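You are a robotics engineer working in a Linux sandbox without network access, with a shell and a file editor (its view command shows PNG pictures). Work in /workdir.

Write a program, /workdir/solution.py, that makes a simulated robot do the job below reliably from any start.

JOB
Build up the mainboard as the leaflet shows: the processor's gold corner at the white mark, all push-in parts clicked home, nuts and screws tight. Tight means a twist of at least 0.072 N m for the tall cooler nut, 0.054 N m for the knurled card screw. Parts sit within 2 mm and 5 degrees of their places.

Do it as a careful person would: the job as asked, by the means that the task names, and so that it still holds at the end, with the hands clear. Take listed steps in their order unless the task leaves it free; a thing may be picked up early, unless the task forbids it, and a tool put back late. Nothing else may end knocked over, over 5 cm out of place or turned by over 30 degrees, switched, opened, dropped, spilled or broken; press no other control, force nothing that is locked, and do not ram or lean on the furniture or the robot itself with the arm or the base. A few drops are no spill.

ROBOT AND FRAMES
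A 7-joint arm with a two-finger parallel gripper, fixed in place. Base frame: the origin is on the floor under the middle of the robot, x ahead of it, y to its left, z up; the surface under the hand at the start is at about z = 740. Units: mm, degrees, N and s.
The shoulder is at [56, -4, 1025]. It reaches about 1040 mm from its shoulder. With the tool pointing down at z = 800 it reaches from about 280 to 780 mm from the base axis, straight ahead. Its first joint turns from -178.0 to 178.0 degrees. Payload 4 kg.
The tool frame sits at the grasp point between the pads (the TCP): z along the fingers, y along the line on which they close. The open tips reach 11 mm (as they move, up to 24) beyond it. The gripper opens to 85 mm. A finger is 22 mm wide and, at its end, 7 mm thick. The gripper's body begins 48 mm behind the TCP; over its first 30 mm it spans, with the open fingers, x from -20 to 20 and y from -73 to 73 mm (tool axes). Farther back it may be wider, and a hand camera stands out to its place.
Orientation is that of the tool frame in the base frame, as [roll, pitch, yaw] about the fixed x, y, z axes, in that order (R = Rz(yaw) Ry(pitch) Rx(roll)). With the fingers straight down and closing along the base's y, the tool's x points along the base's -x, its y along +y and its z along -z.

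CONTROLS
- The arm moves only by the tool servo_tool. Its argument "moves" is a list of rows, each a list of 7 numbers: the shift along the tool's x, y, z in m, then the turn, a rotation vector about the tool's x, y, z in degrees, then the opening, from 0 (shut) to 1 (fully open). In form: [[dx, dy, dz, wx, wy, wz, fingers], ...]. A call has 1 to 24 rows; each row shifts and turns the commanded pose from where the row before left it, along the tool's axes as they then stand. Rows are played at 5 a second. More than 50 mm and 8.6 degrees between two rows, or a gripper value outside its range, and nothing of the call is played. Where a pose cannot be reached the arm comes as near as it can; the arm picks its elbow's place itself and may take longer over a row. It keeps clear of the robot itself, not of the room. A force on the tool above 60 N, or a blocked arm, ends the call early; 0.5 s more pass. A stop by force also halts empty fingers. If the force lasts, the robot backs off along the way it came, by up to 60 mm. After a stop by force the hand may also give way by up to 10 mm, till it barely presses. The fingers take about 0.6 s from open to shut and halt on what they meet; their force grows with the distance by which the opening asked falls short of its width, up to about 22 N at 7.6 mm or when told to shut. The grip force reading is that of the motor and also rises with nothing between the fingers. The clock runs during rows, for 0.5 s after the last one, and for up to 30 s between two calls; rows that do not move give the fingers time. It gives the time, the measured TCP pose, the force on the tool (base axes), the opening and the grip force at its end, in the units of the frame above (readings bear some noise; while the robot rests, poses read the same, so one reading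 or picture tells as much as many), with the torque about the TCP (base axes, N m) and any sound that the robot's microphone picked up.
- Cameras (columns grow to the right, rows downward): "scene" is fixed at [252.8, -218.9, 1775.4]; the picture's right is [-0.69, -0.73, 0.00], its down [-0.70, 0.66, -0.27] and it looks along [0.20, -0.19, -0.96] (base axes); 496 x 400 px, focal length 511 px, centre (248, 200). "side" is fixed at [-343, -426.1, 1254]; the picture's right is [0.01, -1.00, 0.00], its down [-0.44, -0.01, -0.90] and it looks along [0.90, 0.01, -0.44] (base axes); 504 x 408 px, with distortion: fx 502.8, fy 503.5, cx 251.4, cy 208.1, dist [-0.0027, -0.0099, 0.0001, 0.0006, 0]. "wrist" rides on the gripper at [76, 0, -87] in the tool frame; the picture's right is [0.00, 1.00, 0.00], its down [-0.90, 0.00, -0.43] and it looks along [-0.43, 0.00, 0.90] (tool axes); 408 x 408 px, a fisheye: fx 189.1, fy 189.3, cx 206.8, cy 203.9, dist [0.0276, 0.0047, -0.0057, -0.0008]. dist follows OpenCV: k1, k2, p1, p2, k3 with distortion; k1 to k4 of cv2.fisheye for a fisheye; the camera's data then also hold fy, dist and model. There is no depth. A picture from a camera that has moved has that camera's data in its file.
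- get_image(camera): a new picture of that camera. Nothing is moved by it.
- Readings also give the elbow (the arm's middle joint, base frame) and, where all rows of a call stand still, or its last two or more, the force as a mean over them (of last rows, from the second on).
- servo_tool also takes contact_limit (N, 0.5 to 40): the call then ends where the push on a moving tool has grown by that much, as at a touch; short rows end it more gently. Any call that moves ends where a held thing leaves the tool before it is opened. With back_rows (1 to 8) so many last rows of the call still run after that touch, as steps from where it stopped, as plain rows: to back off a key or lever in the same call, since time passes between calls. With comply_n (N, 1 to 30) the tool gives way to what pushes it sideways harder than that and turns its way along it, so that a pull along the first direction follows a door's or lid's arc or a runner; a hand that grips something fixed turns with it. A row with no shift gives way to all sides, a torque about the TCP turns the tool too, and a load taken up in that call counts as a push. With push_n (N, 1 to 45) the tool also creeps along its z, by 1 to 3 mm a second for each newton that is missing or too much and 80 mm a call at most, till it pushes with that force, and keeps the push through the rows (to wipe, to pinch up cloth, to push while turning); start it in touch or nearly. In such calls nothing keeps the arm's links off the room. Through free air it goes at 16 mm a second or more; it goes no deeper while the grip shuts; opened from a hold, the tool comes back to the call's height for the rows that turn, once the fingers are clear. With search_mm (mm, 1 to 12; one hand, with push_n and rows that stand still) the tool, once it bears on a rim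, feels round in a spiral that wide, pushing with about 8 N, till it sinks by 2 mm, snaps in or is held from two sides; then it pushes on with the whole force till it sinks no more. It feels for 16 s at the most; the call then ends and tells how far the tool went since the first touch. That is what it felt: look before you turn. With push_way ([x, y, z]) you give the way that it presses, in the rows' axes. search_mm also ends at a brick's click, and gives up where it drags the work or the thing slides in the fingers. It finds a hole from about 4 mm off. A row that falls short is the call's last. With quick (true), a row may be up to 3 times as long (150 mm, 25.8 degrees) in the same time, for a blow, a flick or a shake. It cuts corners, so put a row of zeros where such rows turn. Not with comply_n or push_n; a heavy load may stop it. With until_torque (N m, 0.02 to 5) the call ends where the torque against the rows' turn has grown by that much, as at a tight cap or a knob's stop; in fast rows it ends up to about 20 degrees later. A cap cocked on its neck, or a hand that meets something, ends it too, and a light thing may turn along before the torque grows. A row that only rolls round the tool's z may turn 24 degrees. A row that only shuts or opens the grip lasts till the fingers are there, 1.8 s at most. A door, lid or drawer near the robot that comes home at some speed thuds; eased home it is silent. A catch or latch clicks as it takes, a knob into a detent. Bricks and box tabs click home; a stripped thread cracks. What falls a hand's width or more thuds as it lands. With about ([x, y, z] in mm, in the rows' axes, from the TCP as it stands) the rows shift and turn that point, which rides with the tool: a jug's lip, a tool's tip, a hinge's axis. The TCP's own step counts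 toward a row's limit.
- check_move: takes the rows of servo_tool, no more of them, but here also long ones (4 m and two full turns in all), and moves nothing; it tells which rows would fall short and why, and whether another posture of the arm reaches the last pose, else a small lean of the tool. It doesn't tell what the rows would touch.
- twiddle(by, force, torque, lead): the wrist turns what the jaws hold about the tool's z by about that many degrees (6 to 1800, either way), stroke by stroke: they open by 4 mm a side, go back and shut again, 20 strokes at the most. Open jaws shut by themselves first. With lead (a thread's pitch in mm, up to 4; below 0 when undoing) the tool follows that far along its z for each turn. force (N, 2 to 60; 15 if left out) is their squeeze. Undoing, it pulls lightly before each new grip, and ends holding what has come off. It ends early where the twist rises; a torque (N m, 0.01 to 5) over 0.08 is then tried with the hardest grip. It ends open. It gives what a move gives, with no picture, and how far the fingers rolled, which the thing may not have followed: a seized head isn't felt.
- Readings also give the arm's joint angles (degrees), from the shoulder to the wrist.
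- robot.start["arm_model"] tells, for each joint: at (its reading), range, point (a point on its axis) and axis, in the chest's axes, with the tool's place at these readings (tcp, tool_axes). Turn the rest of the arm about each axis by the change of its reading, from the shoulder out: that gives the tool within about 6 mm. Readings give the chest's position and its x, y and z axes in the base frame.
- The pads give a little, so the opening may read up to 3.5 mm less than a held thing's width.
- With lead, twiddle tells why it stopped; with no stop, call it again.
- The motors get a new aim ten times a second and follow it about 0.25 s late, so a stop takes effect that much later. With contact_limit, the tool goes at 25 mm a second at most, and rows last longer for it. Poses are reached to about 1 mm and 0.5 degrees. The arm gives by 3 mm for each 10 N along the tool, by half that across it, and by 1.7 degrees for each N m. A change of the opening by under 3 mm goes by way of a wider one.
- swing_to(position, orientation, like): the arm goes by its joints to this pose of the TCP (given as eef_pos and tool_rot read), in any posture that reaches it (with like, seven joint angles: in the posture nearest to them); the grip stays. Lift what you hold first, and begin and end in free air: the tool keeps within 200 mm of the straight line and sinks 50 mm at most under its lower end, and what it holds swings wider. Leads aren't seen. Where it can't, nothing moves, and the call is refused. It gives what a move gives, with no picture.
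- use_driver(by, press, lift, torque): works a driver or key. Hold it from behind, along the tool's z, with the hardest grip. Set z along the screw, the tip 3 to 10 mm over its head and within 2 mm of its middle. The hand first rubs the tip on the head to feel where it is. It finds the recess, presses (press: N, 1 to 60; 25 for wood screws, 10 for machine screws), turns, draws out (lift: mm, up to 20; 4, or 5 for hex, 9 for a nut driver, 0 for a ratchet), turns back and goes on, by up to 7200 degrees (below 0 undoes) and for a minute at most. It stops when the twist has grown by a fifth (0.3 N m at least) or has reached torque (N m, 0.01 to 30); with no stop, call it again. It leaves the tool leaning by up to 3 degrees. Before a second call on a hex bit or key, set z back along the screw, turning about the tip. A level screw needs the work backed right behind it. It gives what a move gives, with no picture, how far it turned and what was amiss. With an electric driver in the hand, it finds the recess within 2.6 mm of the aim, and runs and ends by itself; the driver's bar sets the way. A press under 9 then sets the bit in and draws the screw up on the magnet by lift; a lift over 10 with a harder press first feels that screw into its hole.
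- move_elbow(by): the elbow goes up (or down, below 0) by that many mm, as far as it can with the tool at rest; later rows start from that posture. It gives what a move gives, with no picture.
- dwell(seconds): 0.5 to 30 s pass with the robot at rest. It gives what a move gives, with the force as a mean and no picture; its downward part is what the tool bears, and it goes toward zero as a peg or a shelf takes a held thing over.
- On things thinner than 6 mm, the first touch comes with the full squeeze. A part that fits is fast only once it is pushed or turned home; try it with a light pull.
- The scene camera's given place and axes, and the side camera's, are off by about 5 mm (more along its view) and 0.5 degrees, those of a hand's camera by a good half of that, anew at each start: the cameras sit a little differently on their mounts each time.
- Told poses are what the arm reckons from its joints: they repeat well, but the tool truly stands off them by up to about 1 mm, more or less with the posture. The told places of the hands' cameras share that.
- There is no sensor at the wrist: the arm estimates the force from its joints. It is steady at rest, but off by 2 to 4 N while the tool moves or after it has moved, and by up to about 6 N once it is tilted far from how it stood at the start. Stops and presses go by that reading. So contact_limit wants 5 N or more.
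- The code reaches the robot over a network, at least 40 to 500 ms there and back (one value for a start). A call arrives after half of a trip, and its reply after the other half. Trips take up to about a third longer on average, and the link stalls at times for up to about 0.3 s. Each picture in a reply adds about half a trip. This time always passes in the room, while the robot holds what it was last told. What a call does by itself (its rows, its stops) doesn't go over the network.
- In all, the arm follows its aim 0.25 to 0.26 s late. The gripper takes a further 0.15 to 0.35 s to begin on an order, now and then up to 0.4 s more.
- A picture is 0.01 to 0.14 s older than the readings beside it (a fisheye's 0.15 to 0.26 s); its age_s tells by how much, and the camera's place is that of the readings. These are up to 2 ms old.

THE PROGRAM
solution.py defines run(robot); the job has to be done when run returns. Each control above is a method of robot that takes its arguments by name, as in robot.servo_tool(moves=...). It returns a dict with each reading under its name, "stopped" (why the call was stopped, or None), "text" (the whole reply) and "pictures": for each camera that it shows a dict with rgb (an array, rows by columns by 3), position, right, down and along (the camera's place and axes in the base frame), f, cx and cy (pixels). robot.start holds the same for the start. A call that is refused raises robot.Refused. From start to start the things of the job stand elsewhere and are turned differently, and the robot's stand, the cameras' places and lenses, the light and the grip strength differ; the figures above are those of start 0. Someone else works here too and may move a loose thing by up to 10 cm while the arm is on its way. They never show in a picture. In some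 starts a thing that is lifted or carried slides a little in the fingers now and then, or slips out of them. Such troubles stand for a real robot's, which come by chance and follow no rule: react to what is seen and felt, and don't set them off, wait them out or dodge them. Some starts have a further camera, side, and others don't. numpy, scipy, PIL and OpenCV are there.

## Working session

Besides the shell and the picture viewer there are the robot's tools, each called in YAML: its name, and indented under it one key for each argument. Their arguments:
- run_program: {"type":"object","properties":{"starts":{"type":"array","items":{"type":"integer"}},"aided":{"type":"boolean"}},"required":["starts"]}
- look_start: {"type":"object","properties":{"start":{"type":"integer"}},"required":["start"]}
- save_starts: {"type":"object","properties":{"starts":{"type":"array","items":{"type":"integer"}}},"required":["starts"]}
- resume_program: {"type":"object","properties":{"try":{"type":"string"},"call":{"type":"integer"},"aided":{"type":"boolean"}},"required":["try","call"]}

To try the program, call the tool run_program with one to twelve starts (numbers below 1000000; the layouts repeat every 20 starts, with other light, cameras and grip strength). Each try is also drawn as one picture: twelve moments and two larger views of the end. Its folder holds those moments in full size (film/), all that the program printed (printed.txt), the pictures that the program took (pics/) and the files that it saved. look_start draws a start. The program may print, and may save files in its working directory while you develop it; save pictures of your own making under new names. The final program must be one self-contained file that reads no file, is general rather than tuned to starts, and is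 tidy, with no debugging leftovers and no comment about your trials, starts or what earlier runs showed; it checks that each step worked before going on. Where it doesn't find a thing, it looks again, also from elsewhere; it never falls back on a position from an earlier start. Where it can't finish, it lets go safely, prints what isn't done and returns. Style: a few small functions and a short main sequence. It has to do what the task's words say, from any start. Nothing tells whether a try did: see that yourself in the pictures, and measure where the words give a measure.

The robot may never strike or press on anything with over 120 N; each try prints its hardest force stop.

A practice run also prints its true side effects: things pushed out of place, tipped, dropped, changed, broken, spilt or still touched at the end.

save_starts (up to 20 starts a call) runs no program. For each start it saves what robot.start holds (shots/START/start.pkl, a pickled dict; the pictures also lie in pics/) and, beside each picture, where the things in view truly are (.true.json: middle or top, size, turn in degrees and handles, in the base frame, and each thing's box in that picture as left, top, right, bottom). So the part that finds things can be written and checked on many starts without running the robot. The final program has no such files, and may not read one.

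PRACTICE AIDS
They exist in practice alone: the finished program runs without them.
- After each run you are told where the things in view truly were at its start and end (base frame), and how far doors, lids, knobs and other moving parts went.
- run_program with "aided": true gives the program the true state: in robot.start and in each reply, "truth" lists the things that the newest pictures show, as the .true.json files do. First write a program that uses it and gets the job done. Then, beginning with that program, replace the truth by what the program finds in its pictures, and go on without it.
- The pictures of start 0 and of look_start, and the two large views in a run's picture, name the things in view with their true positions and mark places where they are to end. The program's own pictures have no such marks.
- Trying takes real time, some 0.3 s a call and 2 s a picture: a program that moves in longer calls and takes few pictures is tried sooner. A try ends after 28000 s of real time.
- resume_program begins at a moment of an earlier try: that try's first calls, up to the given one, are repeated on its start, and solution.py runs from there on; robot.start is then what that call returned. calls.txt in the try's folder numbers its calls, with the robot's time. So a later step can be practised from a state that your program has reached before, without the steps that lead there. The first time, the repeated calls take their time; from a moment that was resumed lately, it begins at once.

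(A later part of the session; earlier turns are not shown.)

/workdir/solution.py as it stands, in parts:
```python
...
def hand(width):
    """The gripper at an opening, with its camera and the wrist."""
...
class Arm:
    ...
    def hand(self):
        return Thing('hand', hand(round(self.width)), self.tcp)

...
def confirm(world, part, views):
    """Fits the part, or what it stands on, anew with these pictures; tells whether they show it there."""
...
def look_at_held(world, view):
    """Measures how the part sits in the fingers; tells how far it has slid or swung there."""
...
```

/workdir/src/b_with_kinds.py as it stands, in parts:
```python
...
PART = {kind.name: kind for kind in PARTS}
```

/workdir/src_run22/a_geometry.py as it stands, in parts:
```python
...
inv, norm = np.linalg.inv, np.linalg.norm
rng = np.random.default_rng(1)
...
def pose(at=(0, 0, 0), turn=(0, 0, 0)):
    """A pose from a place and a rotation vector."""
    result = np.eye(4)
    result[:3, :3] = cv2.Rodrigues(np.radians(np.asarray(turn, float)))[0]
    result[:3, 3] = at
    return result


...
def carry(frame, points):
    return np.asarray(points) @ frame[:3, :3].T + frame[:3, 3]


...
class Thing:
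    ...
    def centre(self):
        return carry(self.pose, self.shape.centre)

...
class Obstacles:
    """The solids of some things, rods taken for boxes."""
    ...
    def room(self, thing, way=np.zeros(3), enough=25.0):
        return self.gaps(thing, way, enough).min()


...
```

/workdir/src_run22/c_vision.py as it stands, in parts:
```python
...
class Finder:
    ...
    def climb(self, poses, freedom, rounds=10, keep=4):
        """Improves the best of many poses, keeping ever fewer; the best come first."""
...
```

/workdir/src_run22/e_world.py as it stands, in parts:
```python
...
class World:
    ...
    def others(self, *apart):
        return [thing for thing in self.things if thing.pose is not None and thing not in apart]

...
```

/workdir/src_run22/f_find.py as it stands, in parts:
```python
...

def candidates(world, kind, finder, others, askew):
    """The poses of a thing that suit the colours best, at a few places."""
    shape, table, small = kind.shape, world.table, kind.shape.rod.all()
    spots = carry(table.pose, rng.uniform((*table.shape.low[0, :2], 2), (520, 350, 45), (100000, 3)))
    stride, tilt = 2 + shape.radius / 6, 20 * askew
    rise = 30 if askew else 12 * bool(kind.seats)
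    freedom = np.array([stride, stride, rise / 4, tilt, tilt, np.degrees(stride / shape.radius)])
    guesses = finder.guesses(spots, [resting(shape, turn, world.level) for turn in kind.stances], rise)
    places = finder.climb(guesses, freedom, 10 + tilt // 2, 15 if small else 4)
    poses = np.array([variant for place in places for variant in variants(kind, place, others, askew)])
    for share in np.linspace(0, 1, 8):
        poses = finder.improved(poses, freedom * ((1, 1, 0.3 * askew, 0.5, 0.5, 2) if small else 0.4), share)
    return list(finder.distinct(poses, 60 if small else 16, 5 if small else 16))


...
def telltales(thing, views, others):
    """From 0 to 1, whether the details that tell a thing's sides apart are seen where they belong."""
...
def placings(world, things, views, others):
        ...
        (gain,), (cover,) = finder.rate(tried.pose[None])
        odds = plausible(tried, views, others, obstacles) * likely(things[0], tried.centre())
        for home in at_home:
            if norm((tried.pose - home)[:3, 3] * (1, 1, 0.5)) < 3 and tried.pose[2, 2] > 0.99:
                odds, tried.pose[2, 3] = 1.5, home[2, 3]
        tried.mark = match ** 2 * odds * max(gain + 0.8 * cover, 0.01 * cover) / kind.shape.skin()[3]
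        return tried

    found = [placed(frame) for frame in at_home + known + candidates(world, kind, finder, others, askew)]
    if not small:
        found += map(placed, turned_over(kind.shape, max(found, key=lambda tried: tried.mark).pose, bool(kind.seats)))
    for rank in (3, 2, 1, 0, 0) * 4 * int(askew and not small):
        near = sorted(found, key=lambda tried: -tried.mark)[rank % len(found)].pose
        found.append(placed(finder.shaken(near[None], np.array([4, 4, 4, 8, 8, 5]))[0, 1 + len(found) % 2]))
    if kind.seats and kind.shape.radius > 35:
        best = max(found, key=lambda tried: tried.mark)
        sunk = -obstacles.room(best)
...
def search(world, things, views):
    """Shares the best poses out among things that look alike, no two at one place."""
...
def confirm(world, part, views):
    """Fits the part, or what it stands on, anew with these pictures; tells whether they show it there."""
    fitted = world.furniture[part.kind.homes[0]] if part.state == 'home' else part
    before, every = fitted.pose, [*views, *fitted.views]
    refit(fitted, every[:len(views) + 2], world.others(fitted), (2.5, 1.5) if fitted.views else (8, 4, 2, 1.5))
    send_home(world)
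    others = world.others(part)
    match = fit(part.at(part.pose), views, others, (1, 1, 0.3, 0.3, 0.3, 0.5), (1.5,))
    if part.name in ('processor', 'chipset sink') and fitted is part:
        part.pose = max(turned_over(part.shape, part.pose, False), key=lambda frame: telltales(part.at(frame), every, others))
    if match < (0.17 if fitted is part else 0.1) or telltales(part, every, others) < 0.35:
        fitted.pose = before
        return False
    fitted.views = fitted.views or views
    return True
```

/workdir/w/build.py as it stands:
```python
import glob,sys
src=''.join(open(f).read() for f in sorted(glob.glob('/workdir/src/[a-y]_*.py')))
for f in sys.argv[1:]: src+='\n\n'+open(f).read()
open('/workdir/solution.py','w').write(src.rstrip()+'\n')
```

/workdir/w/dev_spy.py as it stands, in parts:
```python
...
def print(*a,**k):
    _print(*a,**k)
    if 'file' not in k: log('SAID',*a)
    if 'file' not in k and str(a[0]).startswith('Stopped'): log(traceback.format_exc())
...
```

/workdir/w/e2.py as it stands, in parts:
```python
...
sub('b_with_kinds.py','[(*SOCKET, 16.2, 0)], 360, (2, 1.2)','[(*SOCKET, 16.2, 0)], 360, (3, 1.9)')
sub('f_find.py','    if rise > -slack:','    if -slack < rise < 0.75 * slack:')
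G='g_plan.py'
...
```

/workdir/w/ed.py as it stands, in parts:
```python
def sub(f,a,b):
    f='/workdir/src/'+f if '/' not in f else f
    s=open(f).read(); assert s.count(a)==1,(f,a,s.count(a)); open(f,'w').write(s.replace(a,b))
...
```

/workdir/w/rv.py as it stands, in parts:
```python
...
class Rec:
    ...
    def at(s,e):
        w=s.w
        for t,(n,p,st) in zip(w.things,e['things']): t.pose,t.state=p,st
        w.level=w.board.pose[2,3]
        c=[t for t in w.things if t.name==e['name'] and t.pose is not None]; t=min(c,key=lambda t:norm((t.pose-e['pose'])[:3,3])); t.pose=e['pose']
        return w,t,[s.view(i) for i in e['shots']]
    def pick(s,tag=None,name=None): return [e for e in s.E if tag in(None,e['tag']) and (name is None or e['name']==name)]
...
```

```bash
cd /workdir/w; export OMP_NUM_THREADS=1 OPENBLAS_NUM_THREADS=1; head -12 lib.py | cut -c1-200; cat > e24.py <<'E'
from ed import *
F='f_find.py'
sub(F,'''def candidates(world, kind, finder, others, askew):
    """The poses of a thing that suit the colours best, at a few places."""''','''def candidates(world, kind, finder, others, askew, known):
    """The poses of a thing that suit the colours best, at a few places and round those that are known."""''')
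sub(F,'''    places = finder.climb(guesses, freedom, 10 + tilt // 2, 15 if small else 4)
''','''    places = [*finder.climb(guesses, freedom, 10 + tilt // 2, 15 if small else 4)]
    places += [pose(rng.normal(0, 10, 3) * (X + Y)) @ frame for frame in known * 8 if small and askew]
''')
sub(F,"candidates(world, kind, finder, others, askew)]","candidates(world, kind, finder, others, askew, known)]")
E
python3 e24.py; cat > t_again.py <<'E'
from rv import *
from multiprocessing import Pool
def go(a):
    run,k=a; R=Rec(run); e=R.pick('again')[k]; w,t,V=R.at(e); B=inv(w.board.pose); found=t.centre()
    t.pose=e['before']; t.state='lost'; t.sought=(t.centre(),); t0=time.time(); p=t.centre()
    search(w,[t],V[:2])
    return f"{run[-3:]} {k} {t.name} lost {carry(B,p).round(0)} then {carry(B,found).round(0)} now {carry(B,t.centre()).round(0)} up {t.pose[2,2]:.2f} mark {t.mark*1000:.0f} t{time.time()-t0:.0f}"
if __name__=='__main__':
    J=[]
    for run in ('022_start133','022_start138','022_start142','022_start143','022_start141'):
        E=Rec(run).pick('again'); J+=[(run,k) for k,e in enumerate(E) if e['name'] in('screw','nut','beeper','coin cell')][:3]
    with Pool(2) as p:
        for r in p.imap(go,J): print(r,flush=True)
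E
python3 t_again.py
```

```text
import glob,pickle,sys,time
for _f in sorted(glob.glob('/workdir/src/[a-y]_*.py')): exec(compile(open(_f).read(),_f,'exec'))
from cam import save
from mos import tile
from truth import things as truth_things
np.set_printoptions(precision=2,suppress=True,linewidth=170)
def load(f): return pickle.load(open(f,'rb'))
def mkview(p):
    t,R=p['tcp']; T=pose(t); T[:3,:3]=R
    return View(p,Thing('hand',hand(round(p['grip'])),T),Lens(p),np.eye(4),(1,1.09,1.23))
def draw(view,things,centre,w,px=400,others=(),hand=True):
    centre=np.asarray(centre,float)
133 1 screw lost [224. -64.  17.] then [245. -52.  27.] now [242. -50.  22.] up -0.31 mark 72 t1
133 2 screw lost [-55. 138.  89.] then [-79.  64.  29.] now [-61. 133.  97.] up -1.00 mark 80 t2
133 3 screw lost [-79.  64.  29.] then [-79.  65.  28.] now [-79.  65.  28.] up -0.02 mark 19 t1
138 0 screw lost [-331.   93.    5.] then [-332.   93.    6.] now [-332.   93.    6.] up -0.09 mark 233 t1
142 1 screw lost [ 180. -180.   11.] then [ 177. -168.    6.] now [ 177. -168.    6.] up 0.00 mark 334 t1
143 0 screw lost [254. -56.  17.] then [259. -39.  26.] now [259. -39.  26.] up -1.00 mark 131 t1
143 1 screw lost [ 330. -168.   11.] then [ 332. -160.    6.] now [ 332. -160.    6.] up 0.02 mark 339 t1
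141 0 beeper lost [142.   3.   8.] then [142.   3.   7.] now [142.   3.   8.] up 0.26 mark 187 t1
```

```bash
cd /workdir/w; export OMP_NUM_THREADS=1 OPENBLAS_NUM_THREADS=1; grep -n "class Obstacles" -A48 ../src/a_geometry.py | grep -n "def room" -A6; cat > t_sunk.py <<'E'
from rv import *
from multiprocessing import Pool
def go(s):
    R=Rec(f'022_start{s}'); out=[]
    for e in R.pick('confirm'):
        if not e['ok']: continue
        w=R.w
        for t,(n,p,st) in zip(w.things,e['things']): t.pose,t.state=p,st
        t=min([t for t in w.things if t.name==e['name']],key=lambda t:norm((t.pose-e['pose'])[:3,3]))
        O=Obstacles(w.others(t)); a,b=O.room(t.at(e['before']),enough=1),O.room(t.at(e['pose']),enough=1)
        if b<min(a,0)-2: out.append(f'{t.name} {t.state} {a:.1f}->{b:.1f}')
    return s,out
if __name__=='__main__':
    with Pool(2) as p:
        for r in p.imap(go,range(132,144)): print(r,flush=True)
E
python3 t_sunk.py
```

```text
24:224-    def room(self, thing, way=np.zeros(3), enough=25.0):
25-225-        return self.gaps(thing, way, enough).min()
26-226-
27-227-
28-228-def gap_between(shape, first, second):
29-229-    return norm(carry(first, shape.marks) - carry(second, shape.marks), axis=1).max()
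30-230-
(132, [])
(133, ['screw loose 0.0->-10.1', 'screw loose 1.0->-2.8'])
(134, [])
(135, [])
(136, [])
(137, [])
(138, ['screw loose -0.2->-5.8'])
(139, ['network card loose 1.0->-2.6'])
(140, ['network card loose -1.9->-5.8'])
(141, [])
(142, [])
(143, [])
```

```bash
cd /workdir/w; export OMP_NUM_THREADS=1 OPENBLAS_NUM_THREADS=1; cat > e25.py <<'E'
from ed import *
F='f_find.py'
sub(F,'''    if match < (0.17 if fitted is part else 0.1) or telltales(part, every, others) < 0.35:
''','''    rooms = [Obstacles(others).room(part.at(frame), enough=0) for frame in (before, part.pose)]
    sunk = fitted is part and rooms[1] < rooms[0] - 5
    if match < (0.17 if fitted is part else 0.1) or sunk or telltales(part, every, others) < 0.35:
''')
E
python3 e25.py; grep -n "class Obstacles" -A42 ../src/a_geometry.py; cat fake.py | head -60; cd ..; grep -n '"""\|#' src/*.py | grep -i "trial\|start [0-9]\|run \|earlier\|debug\|TODO" 
```

```text
201:class Obstacles:
202-    """The solids of some things, rods taken for boxes."""
203-
204-    def __init__(self, things):
205-        self.middle = np.vstack([carry(thing.pose, thing.shape.middle) for thing in things])
206-        self.half = np.vstack([thing.shape.half for thing in things])
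207-        self.owner = np.repeat(things, [len(thing.shape.half) for thing in things])
208-        self.axes = np.vstack([np.tile(thing.pose[:3, :3].T, (len(thing.shape.half), 1, 1)) for thing in things])
209-
210-    def gaps(self, thing, way=np.zeros(3), enough=25.0):
211-        """How far a thing stays from each solid while it moves along `way`; below zero they overlap."""
212-        turn, sweep, half = self.axes @ thing.pose[:3, :3], self.axes @ way / 2, thing.shape.half
213-        offset = self.axes @ (carry(thing.pose, thing.shape.middle) + way / 2 - self.middle[:, None]).transpose(0, 2, 1)
214-        apart = (abs(offset) - (self.half + abs(sweep))[..., None] - abs(turn) @ half.T).max(1)
215-        n, m = np.nonzero(apart < enough)
216-        sides = np.concatenate([turn.transpose(0, 2, 1), sweep[:, None]], 1)[n]
217-        crossed = [np.cross(sides, axis) for axis in np.eye(3)] + [np.cross(sides[:, :3], sides[:, 3:])]
218-        axes = unit(np.concatenate([sides, *crossed], 1))
219-        spans = abs(axes) @ self.half[n, :, None] + abs(axes @ turn[n]) @ half[m, :, None] + abs(axes @ sweep[n, :, None])
220-        beyond = np.where(norm(axes, axis=2) > 0.99, (abs(axes @ offset[n, :, m, None]) - spans)[..., 0], -np.inf)
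221-        apart[n, m] = np.maximum(apart[n, m], beyond.max(1))
222-        return np.minimum(apart.min(1), enough)
223-
224-    def room(self, thing, way=np.zeros(3), enough=25.0):
225-        return self.gaps(thing, way, enough).min()
226-
227-
228-def gap_between(shape, first, second):
229-    return norm(carry(first, shape.marks) - carry(second, shape.marks), axis=1).max()
230-
231-
232-def unrolled(shape, frame):
233-    """The pose, with the x axis of a lying rod turned level."""
234-    lying = shape.rod.all() and abs(frame[2, 2]) < 0.97
235-    return frame @ spin(Z, np.degrees(np.arctan2(-frame[2, 0], frame[2, 1])) * lying)
236-
237-
238-def cast(things, eye, rays):
239-    """For each ray the distance to what it meets first, and that solid's paint (-1 for nothing)."""
240-    distance, paint = np.full(len(rays), np.inf), np.full(len(rays), -1)
241-    for thing in things:
242-        offset = thing.centre() - eye
243-        aimed = np.flatnonzero(offset @ offset - np.maximum(rays @ offset, 0) ** 2 < thing.shape.radius ** 2)
"""kinematic stand-in for dry runs: python3 fake.py LAYOUT [slip=name,name] [dev files]"""
import sys,os,glob,pickle,time
os.makedirs('/tmp/fk%s'%sys.argv[1],exist_ok=True); os.chdir('/tmp/fk%s'%sys.argv[1]); sys.path.insert(0,'/workdir/w')
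from pl import *
import lib
class Refused(Exception): pass
class Robot:
    Refused=Refused
    def __init__(s,n,slips=(),moves=()):
        s.T=mkworld(n); s.start=dict(Fake(n).start); s.start['truth']=[dict(name=p.name,centre=p.centre().tolist()) for p in s.T.parts]; s.pic=s.start['pictures']['wrist']; s.arm=s.T.arm; s.tcp=s.arm.tcp; s.q=np.array(s.start['joint angles']); s.w=85.; s.held=None; s.t=0; s.slips=list(slips); s.moves=list(moves); s.r=np.random.default_rng(n); s.dist=0
        s.cam=inv(s.tcp)@View(s.pic,None,s.T.lens,np.eye(4),(1,1,1)).told; s.turned=0; s.hits=set()
        for p in s.T.parts: bed_down(s.T,p)
        s.T.leaflet.shape=Shape(box('white', -210, 210, 0, 2, 0, 300), box('white', -214, 214, 2, 130, -4, 300), step=6)
    def reply(s,stopped=None,text='',**k):
        return dict({'stopped':stopped,'text':text,'clock':s.t,'eef_pos':s.tcp[:3,3].tolist(),'tool_rot':Rotation.from_matrix(s.tcp[:3,:3]).as_euler('xyz',degrees=True).tolist(),'ft_force':[0,0,0],'torque':[0,0,0],'grip_width':s.w,'joint angles':s.q.tolist()},**k)
    def seat(s,p):
        for x,y,z,yaw in p.kind.seats:
            S=s.T.board.pose@P(x,y,z,yaw); d=(p.pose-S)[:3,3]
            if norm(d[:2])<4 and p.pose[2,2]>.99 and d[2]<p.kind.depths[0]+4: return S,d
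        return None,None
    def check(s):
        p=s.held and s.held[0]; O=Obstacles(s.T.others(p))
        for t in [Thing('hand',hand(round(s.w)),s.tcp)]+([p] if p and s.seat(p)[0] is None else []):
            g=O.gaps(t,enough=0)
            if g.min()<-1 and (t.name,O.owner[g.argmin()].name) not in s.hits and not(t.name=='hand' and s.w<1):
                s.hits.add((t.name,O.owner[g.argmin()].name)); print(f'   !! t{s.t:.0f} {t.name} in {O.owner[g.argmin()].name}{g.argmin()-list(O.owner).index(O.owner[g.argmin()])} by {-g.min():.1f} tcp',carry(inv(s.T.board.pose),s.tcp[:3,3]))
    def put(s,tool):
        q=s.arm.posture(tool)[0]
        if q is None:
            wr=norm(tool[:3,3]-WRIST*tool[:3,2]-s.arm.shoulder)
            if wr>734: print('   !! out of reach',wr); return False
        else: s.q=q
        if s.held: s.dist+=norm((tool-s.tcp)[:2,3]); s.held[0].pose=tool@s.held[1]
        s.tcp=tool; return True
    def drop(s,p,rad=40):
        for k in range(200):
            f=spin(Z,s.r.uniform(0,360))@resting(p.shape,p.kind.stances[s.r.integers(max(1,len(p.kind.stances)-('card' in p.name)))],s.T.level)
            f[:2,3]+=p.centre()[:2]+s.r.normal(0,rad+k,2)-carry(f,p.shape.centre)[:2]; c=carry(inv(s.T.board.pose),carry(f,p.shape.centre))
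            if Obstacles(s.T.others(p,s.T.table)).room(p.at(f))>3 and c[0]>-380 and c[1]>-200 and c[1]<200 and c[0]<400: break
        p.pose=f; print(f'   ** {p.name} now at',c,f[2,:3])
    def slip(s):
        if s.held and s.held[0].name in s.slips and s.dist>60:
            p=s.held[0]; s.slips.remove(p.name); s.drop(p); s.held=None; s.w=0; return True
    def fingers(s,want):
        if s.held:
            if want>s.w+1: 
                p=s.held[0]; s.held=None; S,d=s.seat(p)
                if S is not None: print(f'   t{s.t:.0f} {p.name} released at',s.T.board.pose[:3,:3].T@d,'tilt %.1f'%np.degrees(np.arccos(min(1,p.pose[2,2]))),'yaw %.1f'%((yaw_of(inv(S)@p.pose)+p.kind.repeat/2)%p.kind.repeat-p.kind.repeat/2)); p.pose=S@spin(Z,yaw_of(inv(S)@p.pose))
                else:
                    h=carry(p.pose,p.shape.hull)[:,2].min()-s.T.level; print(f'   t{s.t:.0f} {p.name} put down {h:.1f} over the table',p.pose[2,:3])
                    if h<8: p.pose=pose(-h*Z)@p.pose
            else: return
        if want<s.w:
            for p in s.T.parts:
                L=carry(inv(s.tcp)@p.pose,np.vstack([p.shape.skin()[0],p.shape.rims()[:,:3]])); e=tip(min(s.w,20+want))
                for _ in range(2):
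                    m=(abs(L[:,0])<11)&(L[:,2]<e-2.2*(p.name=="processor" and s.w<36))&(L[:,2]>e-37)&(abs(L[:,1])<s.w/2)
                    if m.any(): e=tip(np.ptp(L[m,1]))
                if m.sum()>1 and np.ptp(L[m,1])>want:
                    s.w=np.ptp(L[m,1]); s.held=p,pose(-Y*(L[m,1].max()+L[m,1].min())/2)@inv(s.tcp)@p.pose; s.dist=0; s.turned=0; s.snapped=False; return
src/c_vision.py:119:        """Notes 1 where the picture differs from an earlier one from the same place, -1 where not, and 0 where things were moved."""
src/c_vision.py:202:        """The first poses, leaving out those that are much like an earlier one or lie where a crowd of them does."""
```

```bash
cd /workdir/w; export OMP_NUM_THREADS=1 OPENBLAS_NUM_THREADS=1; tail -22 fake.py | cut -c1-220; (time timeout 500 python3 fake.py 5 slip=screw > /tmp/fk5.txt 2>&1) 2>&1 | grep real & (timeout 400 python3 pl2.py 0 3 7 12 17 19 2>&1 | cut -c1-400); wait; tail -50 /tmp/fk5.txt | cut -c1-170
```

```text
        s.put(T); return s.reply()
    def dwell(s,seconds): s.t+=seconds+.3; return s.reply()
    def twiddle(s,by,**k):
        s.t+=58; s.turned+=by; w=s.w
        for a in range(-120,121,20):
            T=s.tcp; s.tcp=T@spin(Z,a); s.check(); s.tcp=T
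        s.fingers(w+8 if s.held else w); return s.reply('the twist rose' if s.turned>2000 else None,**{'fingers rolled':by})
    def get_image(s,camera):
        C=s.tcp@s.cam; p=dict(s.pic,position=C[:3,3],right=C[:3,0],down=C[:3,1],along=C[:3,2]); H=Thing('hand',hand(round(s.w)),s.tcp)
        v=View(p,H,s.T.lens,s.T.mount,(1,1,1)); dep,paint=v.render(s.T.others()); col=np.array([c[1] for c in PAINTS.values()],np.float32)[paint]
        pts=np.zeros((len(dep),3)); pts[s.T.lens.free]=s.T.lens.rays@v.pose[:3,:3].T; pts=(pts*np.float32(dep)[:,None]).reshape(-1,408,3)
        nrm=unit(np.cross(np.gradient(pts,axis=0),np.gradient(pts,axis=1))).reshape(-1,3); col*=(.72+.33*abs(nrm@unit(np.array([.2,.3,1]))))[:,None]; col[dep==0]=30
        col[(paint==1)&(dep>600)]=(150,148,140)
        col=col.reshape(-1,408,3); pad=Thing('',PADS,s.tcp)
        im=cv2.GaussianBlur(col,(0,0),.7)+s.r.normal(0,2,col.shape); p["rgb"]=np.pad(im.clip(0,255).astype(np.uint8),((0,408-len(im)),(0,0),(0,0))); s.t+=.4
        return {'pictures':{'wrist':p}}
if __name__=='__main__':
    opt=dict(a.split('=') for a in sys.argv[2:] if '=' in a); f=lambda k:[x.replace('_',' ') for x in opt.get(k,'').split(',') if x]
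    R=Robot(int(sys.argv[1]),f('slip'),f('move'))
    for a in sys.argv[2:]:
        if a.endswith('.py'): exec(compile(open('/workdir/w/'+a).read(),a,'exec'),lib.__dict__)
    t0=time.time(); lib.run(R); print('sim %.0f s, real %.0f s'%(R.t,time.time()-t0))
0 (18s): netw>-274,-208 w16 c0+0+1 t2; grap>seat w13 c3+0+0
3 (12s): netw>-328,-202 w16 c0+1+1 t4; [netw blocked by grap]; grap>348,-203 w64 c1+0+5 t3 slide; grap>seat w13 c1+0+1
7 (25s): netw>-327,-212 w16 c0+0+1 t2; [netw blocked by grap]; grap>243,-211 w64 c2+0+2 t4; grap>seat w13 c1+0+1
12 (24s): netw>-330,-213 w16 c0+2+1 t3; !!!no pick graphics card[-0.  -0.6  0.8]{'reach': 581, 'closed table0': 4}
17 (24s): netw>-323,-203 w16 c0+0+1 t3; !!!no pick graphics card[ 0.2 -1.  -0. ]{'reach': 528, 'OK': 42, 'closed table0': 23, 'open nut0': 2, 'self': 10, 'other': 2}
19 (14s): grap>-297,-211 w64 c10+0+2 t4; grap>seat w13 c1+0+1
real	8m20.015s
```

```bash
cd /workdir/w; export OMP_NUM_THREADS=1 OPENBLAS_NUM_THREADS=1; cat > pl4.py <<'E'
from pl2 import *
for k in ('network card','graphics card'): x,y,z,a=PART[k].seats[0]; PART[k].seats=[(x,126.5,z,a)]
if __name__=='__main__':
    with Pool(2) as p:
        for r in p.imap(go,[12,17]): print(r[:400],flush=True)
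E
python3 pl4.py; grep -n "graphics" ../runs/022_start132/log.txt ../runs/022_start137/log.txt | cut -c1-200
```

```text
12 (15s): netw>-331,-213 w16 c0+2+1; !!!no pick graphics card[-0.  -0.6  0.8]{'reach': 581, 'closed table0': 4}
17 (17s): netw>-333,-203 w16 c0+0+1; grap>-301,-203 w64 c0+0+4 t10 slide; grap>seat w13 c1+0+1
../runs/022_start132/log.txt:150:PLAN processor [337.4 -30.5  22.9] up [-0.0, 0.0, 1.0] -> seat cost 0.0+0.8+14.3 w30.5 z [-0.0, 0.0, -1.0] out 0 ['graphics card'] cpu 0
../runs/022_start132/log.txt:151:PLAN graphics card [28.5 11.2 38.3] up [-0.02, -0.63, 0.78] -> [ 480.  -211.     7.7] cost 5.3+6.5+0.4 w12.8 z [-0.8, -0.2, -0.56] out 0 [] cpu 2
../runs/022_start132/log.txt:155:confirm graphics card True q0.36 moved [-0.3  0.   0.1] [ 0.1  0.2 -0. ]
../runs/022_start132/log.txt:156:CLOSE graphics card w12.8 overlap 4.8 at [-4.3 47.6 72.4] z [-0.8, -0.21, -0.56] y [0.2, 0.79, -0.57]
../runs/022_start132/log.txt:166:SAID the graphics card slipped out of the hand; looking again
../runs/022_start132/log.txt:171:TROUBLE graphics card
../runs/022_start132/log.txt:241:found graphics card [123.   20.8  27.6] [-0.04, -0.9, -0.44] mark 304 pics 18 cpu 14 TRUE []
../runs/022_start132/log.txt:242:PLAN graphics card [123.   20.8  27.5] up [-0.04, -0.9, -0.44] -> [ 431.2 -211.     7.7] cost 0.0+0.6+0.3 w64.5 z [-0.37, -0.24, -0.9] out 0 [] cpu 2
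../runs/022_start132/log.txt:246:confirm graphics card True q0.50 moved [-0.   0.2 -0.2] [-0.4  0.4  0.1]
../runs/022_start132/log.txt:247:CLOSE graphics card w64.5 overlap 6.0 at [120.   31.6  46.1] z [-0.36, -0.24, -0.9] y [0.71, 0.56, -0.43]
../runs/022_start132/log.txt:259:held graphics card slide 2.1 q0.47 [-1.   0.3 -1.2] [-0.3 -0.8 -0.2]
../runs/022_start132/log.txt:274:confirm graphics card True q0.49 moved [-0.1  0.6 -1.2] [-0.  -1.  -0.3]
../runs/022_start132/log.txt:766:PLAN graphics card [ 431.2 -209.7    7.8] up [0.03, -1.0, -0.02] -> seat cost 1.4+1.3+0.3 w12.8 z [0.0, 1.0, 0.02] out 0 [] cpu 0
../runs/022_start132/log.txt:774:confirm graphics card True q0.43 moved [0.1 0.  0. ] [-0.1 -0.1  0. ]
../runs/022_start132/log.txt:775:CLOSE graphics card w12.8 overlap 6.5 at [ 462.2 -251.9    6.5] z [0.0, 1.0, 0.02] y [0.03, -0.02, 1.0]
../runs/022_start132/log.txt:789:held graphics card slide 1.6 q0.44 [-1.1  0.  -0.1] [0.2 0.6 0. ]
../runs/022_start132/log.txt:793:INSTALL graphics card seat tool at [-53.6  32.   91.1] z [0.0, -0.01, -1.0]
../runs/022_start132/log.txt:800:DONE graphics card t1521
../runs/022_start137/log.txt:142:PLAN processor [301.  -29.9  23.5] up [0.0, 0.0, 1.0] -> seat cost 0.0+0.8+14.3 w30.5 z [0.0, 0.0, -1.0] out 0 ['graphics card'] cpu 0
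../runs/022_start137/log.txt:143:PLAN graphics card [57.9 45.  36.2] up [0.23, -0.97, -0.03] -> [ 451.  -210.4    7.8] cost 0.0+1.6+0.3 w64.5 z [0.18, 0.14, -0.97] out 0 [] cpu 3
../runs/022_start137/log.txt:147:confirm graphics card True q0.50 moved [-0.6 -0.6  0.4] [-0.3  0.4 -0.2]
../runs/022_start137/log.txt:148:CLOSE graphics card w64.5 overlap 6.0 at [49.6 30.9 52.7] z [0.19, 0.14, -0.97] y [-0.71, 0.7, -0.04]
../runs/022_start137/log.txt:163:held graphics card slide 0.7 q0.39 [ 0.3 -0.3  0.5] [-0.1 -0.1  0. ]
../runs/022_start137/log.txt:179:confirm graphics card True q0.47 moved [-0.3  0.2 -0.8] [0.1 0.1 0.1]
../runs/022_start137/log.txt:1443:PLAN graphics card [ 450.9 -210.     8.2] up [0.02, -1.0, -0.01] -> seat cost 0.7+1.3+0.3 w12.8 z [-0.0, 1.0, 0.01] out 0 [] cpu 0
../runs/022_start137/log.txt:1451:confirm graphics card True q0.47 moved [ 0.1 -0.  -0.6] [ 0.5  0.2 -0. ]
../runs/022_start137/log.txt:1452:CLOSE graphics card w12.8 overlap 9.0 at [ 482.1 -249.6    8.1] z [-0.0, 1.0, -0.0] y [0.03, 0.0, 1.0]
../runs/022_start137/log.txt:1468:held graphics card slide 1.1 q0.36 [ 0.5 -0.1  0.1] [-0.4  0.6  0. ]
../runs/022_start137/log.txt:1472:INSTALL graphics card seat tool at [-53.4  31.8  88.2] z [-0.01, -0.01, -1.0]
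../runs/022_start137/log.txt:1479:DONE graphics card t2544
```

```bash
cd /workdir/w; export OMP_NUM_THREADS=1 OPENBLAS_NUM_THREADS=1; cat > t_cf.py <<'E'
from rv import *
R=Rec('022_start133')
for e in R.pick('confirm','screw')[:8]+R.pick('confirm','memory card')[:1]+R.pick('confirm','network card')[:1]:
    w,t,V=R.at(e); 
    if t.state!='home': t.pose=e['before']
    t.views=()
    print(t.name,t.state,e['ok'],confirm(w,t,V))
R=Rec('022_start139')
for e in R.pick('held','network card')[:4]:
    w,t,V=R.at(e); w.arm.tcp=V[0].hand.pose; w.arm.width=1.6 if e['shots'][0]==91 else 16; w.arm.opening=0; w.arm.held=(t,e['before']); w.travel=lambda tool:print('travel',carry(inv(w.board.pose),tool[:3,3]))
    try: print(e['shots'],look_at_held(w,V[0]))
    except Trouble as x: print(e['shots'],x)
E
python3 t_cf.py; cd ..; python3 w/build.py; python3 -m pyflakes solution.py 2>&1 | head; python3 -c "import solution"; head -30 solution.py; awk 'length>150' solution.py | wc -l; rm -rf src_run23; cp -r src src_run23
```

```text
screw loose True True
screw loose False False
screw loose True True
screw loose True True
screw loose True True
screw loose True False
screw loose True True
screw loose True True
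memory card home True True
network card loose True True
[38] 8.437234761657495
[39] 0.44668504850134894
travel [-311.05 -141.34   95.68]
[91] the network card was not seen as it should hang
[111] 3.7973634884287644
python3.13: No module named pyflakes
"""Builds up the mainboard in the leaflet's order.

Every thing is described by a few boxes and rods. These shapes are found in the hand camera's pictures by colour,
fitted to the edges there, and used again to choose grasps that touch nothing else. Lengths are in mm, angles in
degrees, and a pose is a 4 x 4 matrix in the base frame.
"""
import itertools
import re
from dataclasses import dataclass
from functools import cached_property, lru_cache

import cv2
import numpy as np
from scipy.optimize import linear_sum_assignment
from scipy.spatial.transform import Rotation

X, Y, Z = np.eye(3)
inv, norm = np.linalg.inv, np.linalg.norm
rng = np.random.default_rng(1)


class Trouble(Exception):
    """A step did not work out."""


# ---------------------------------------------------------------- geometry

def pose(at=(0, 0, 0), turn=(0, 0, 0)):
    """A pose from a place and a rotation vector."""
    result = np.eye(4)
0
```

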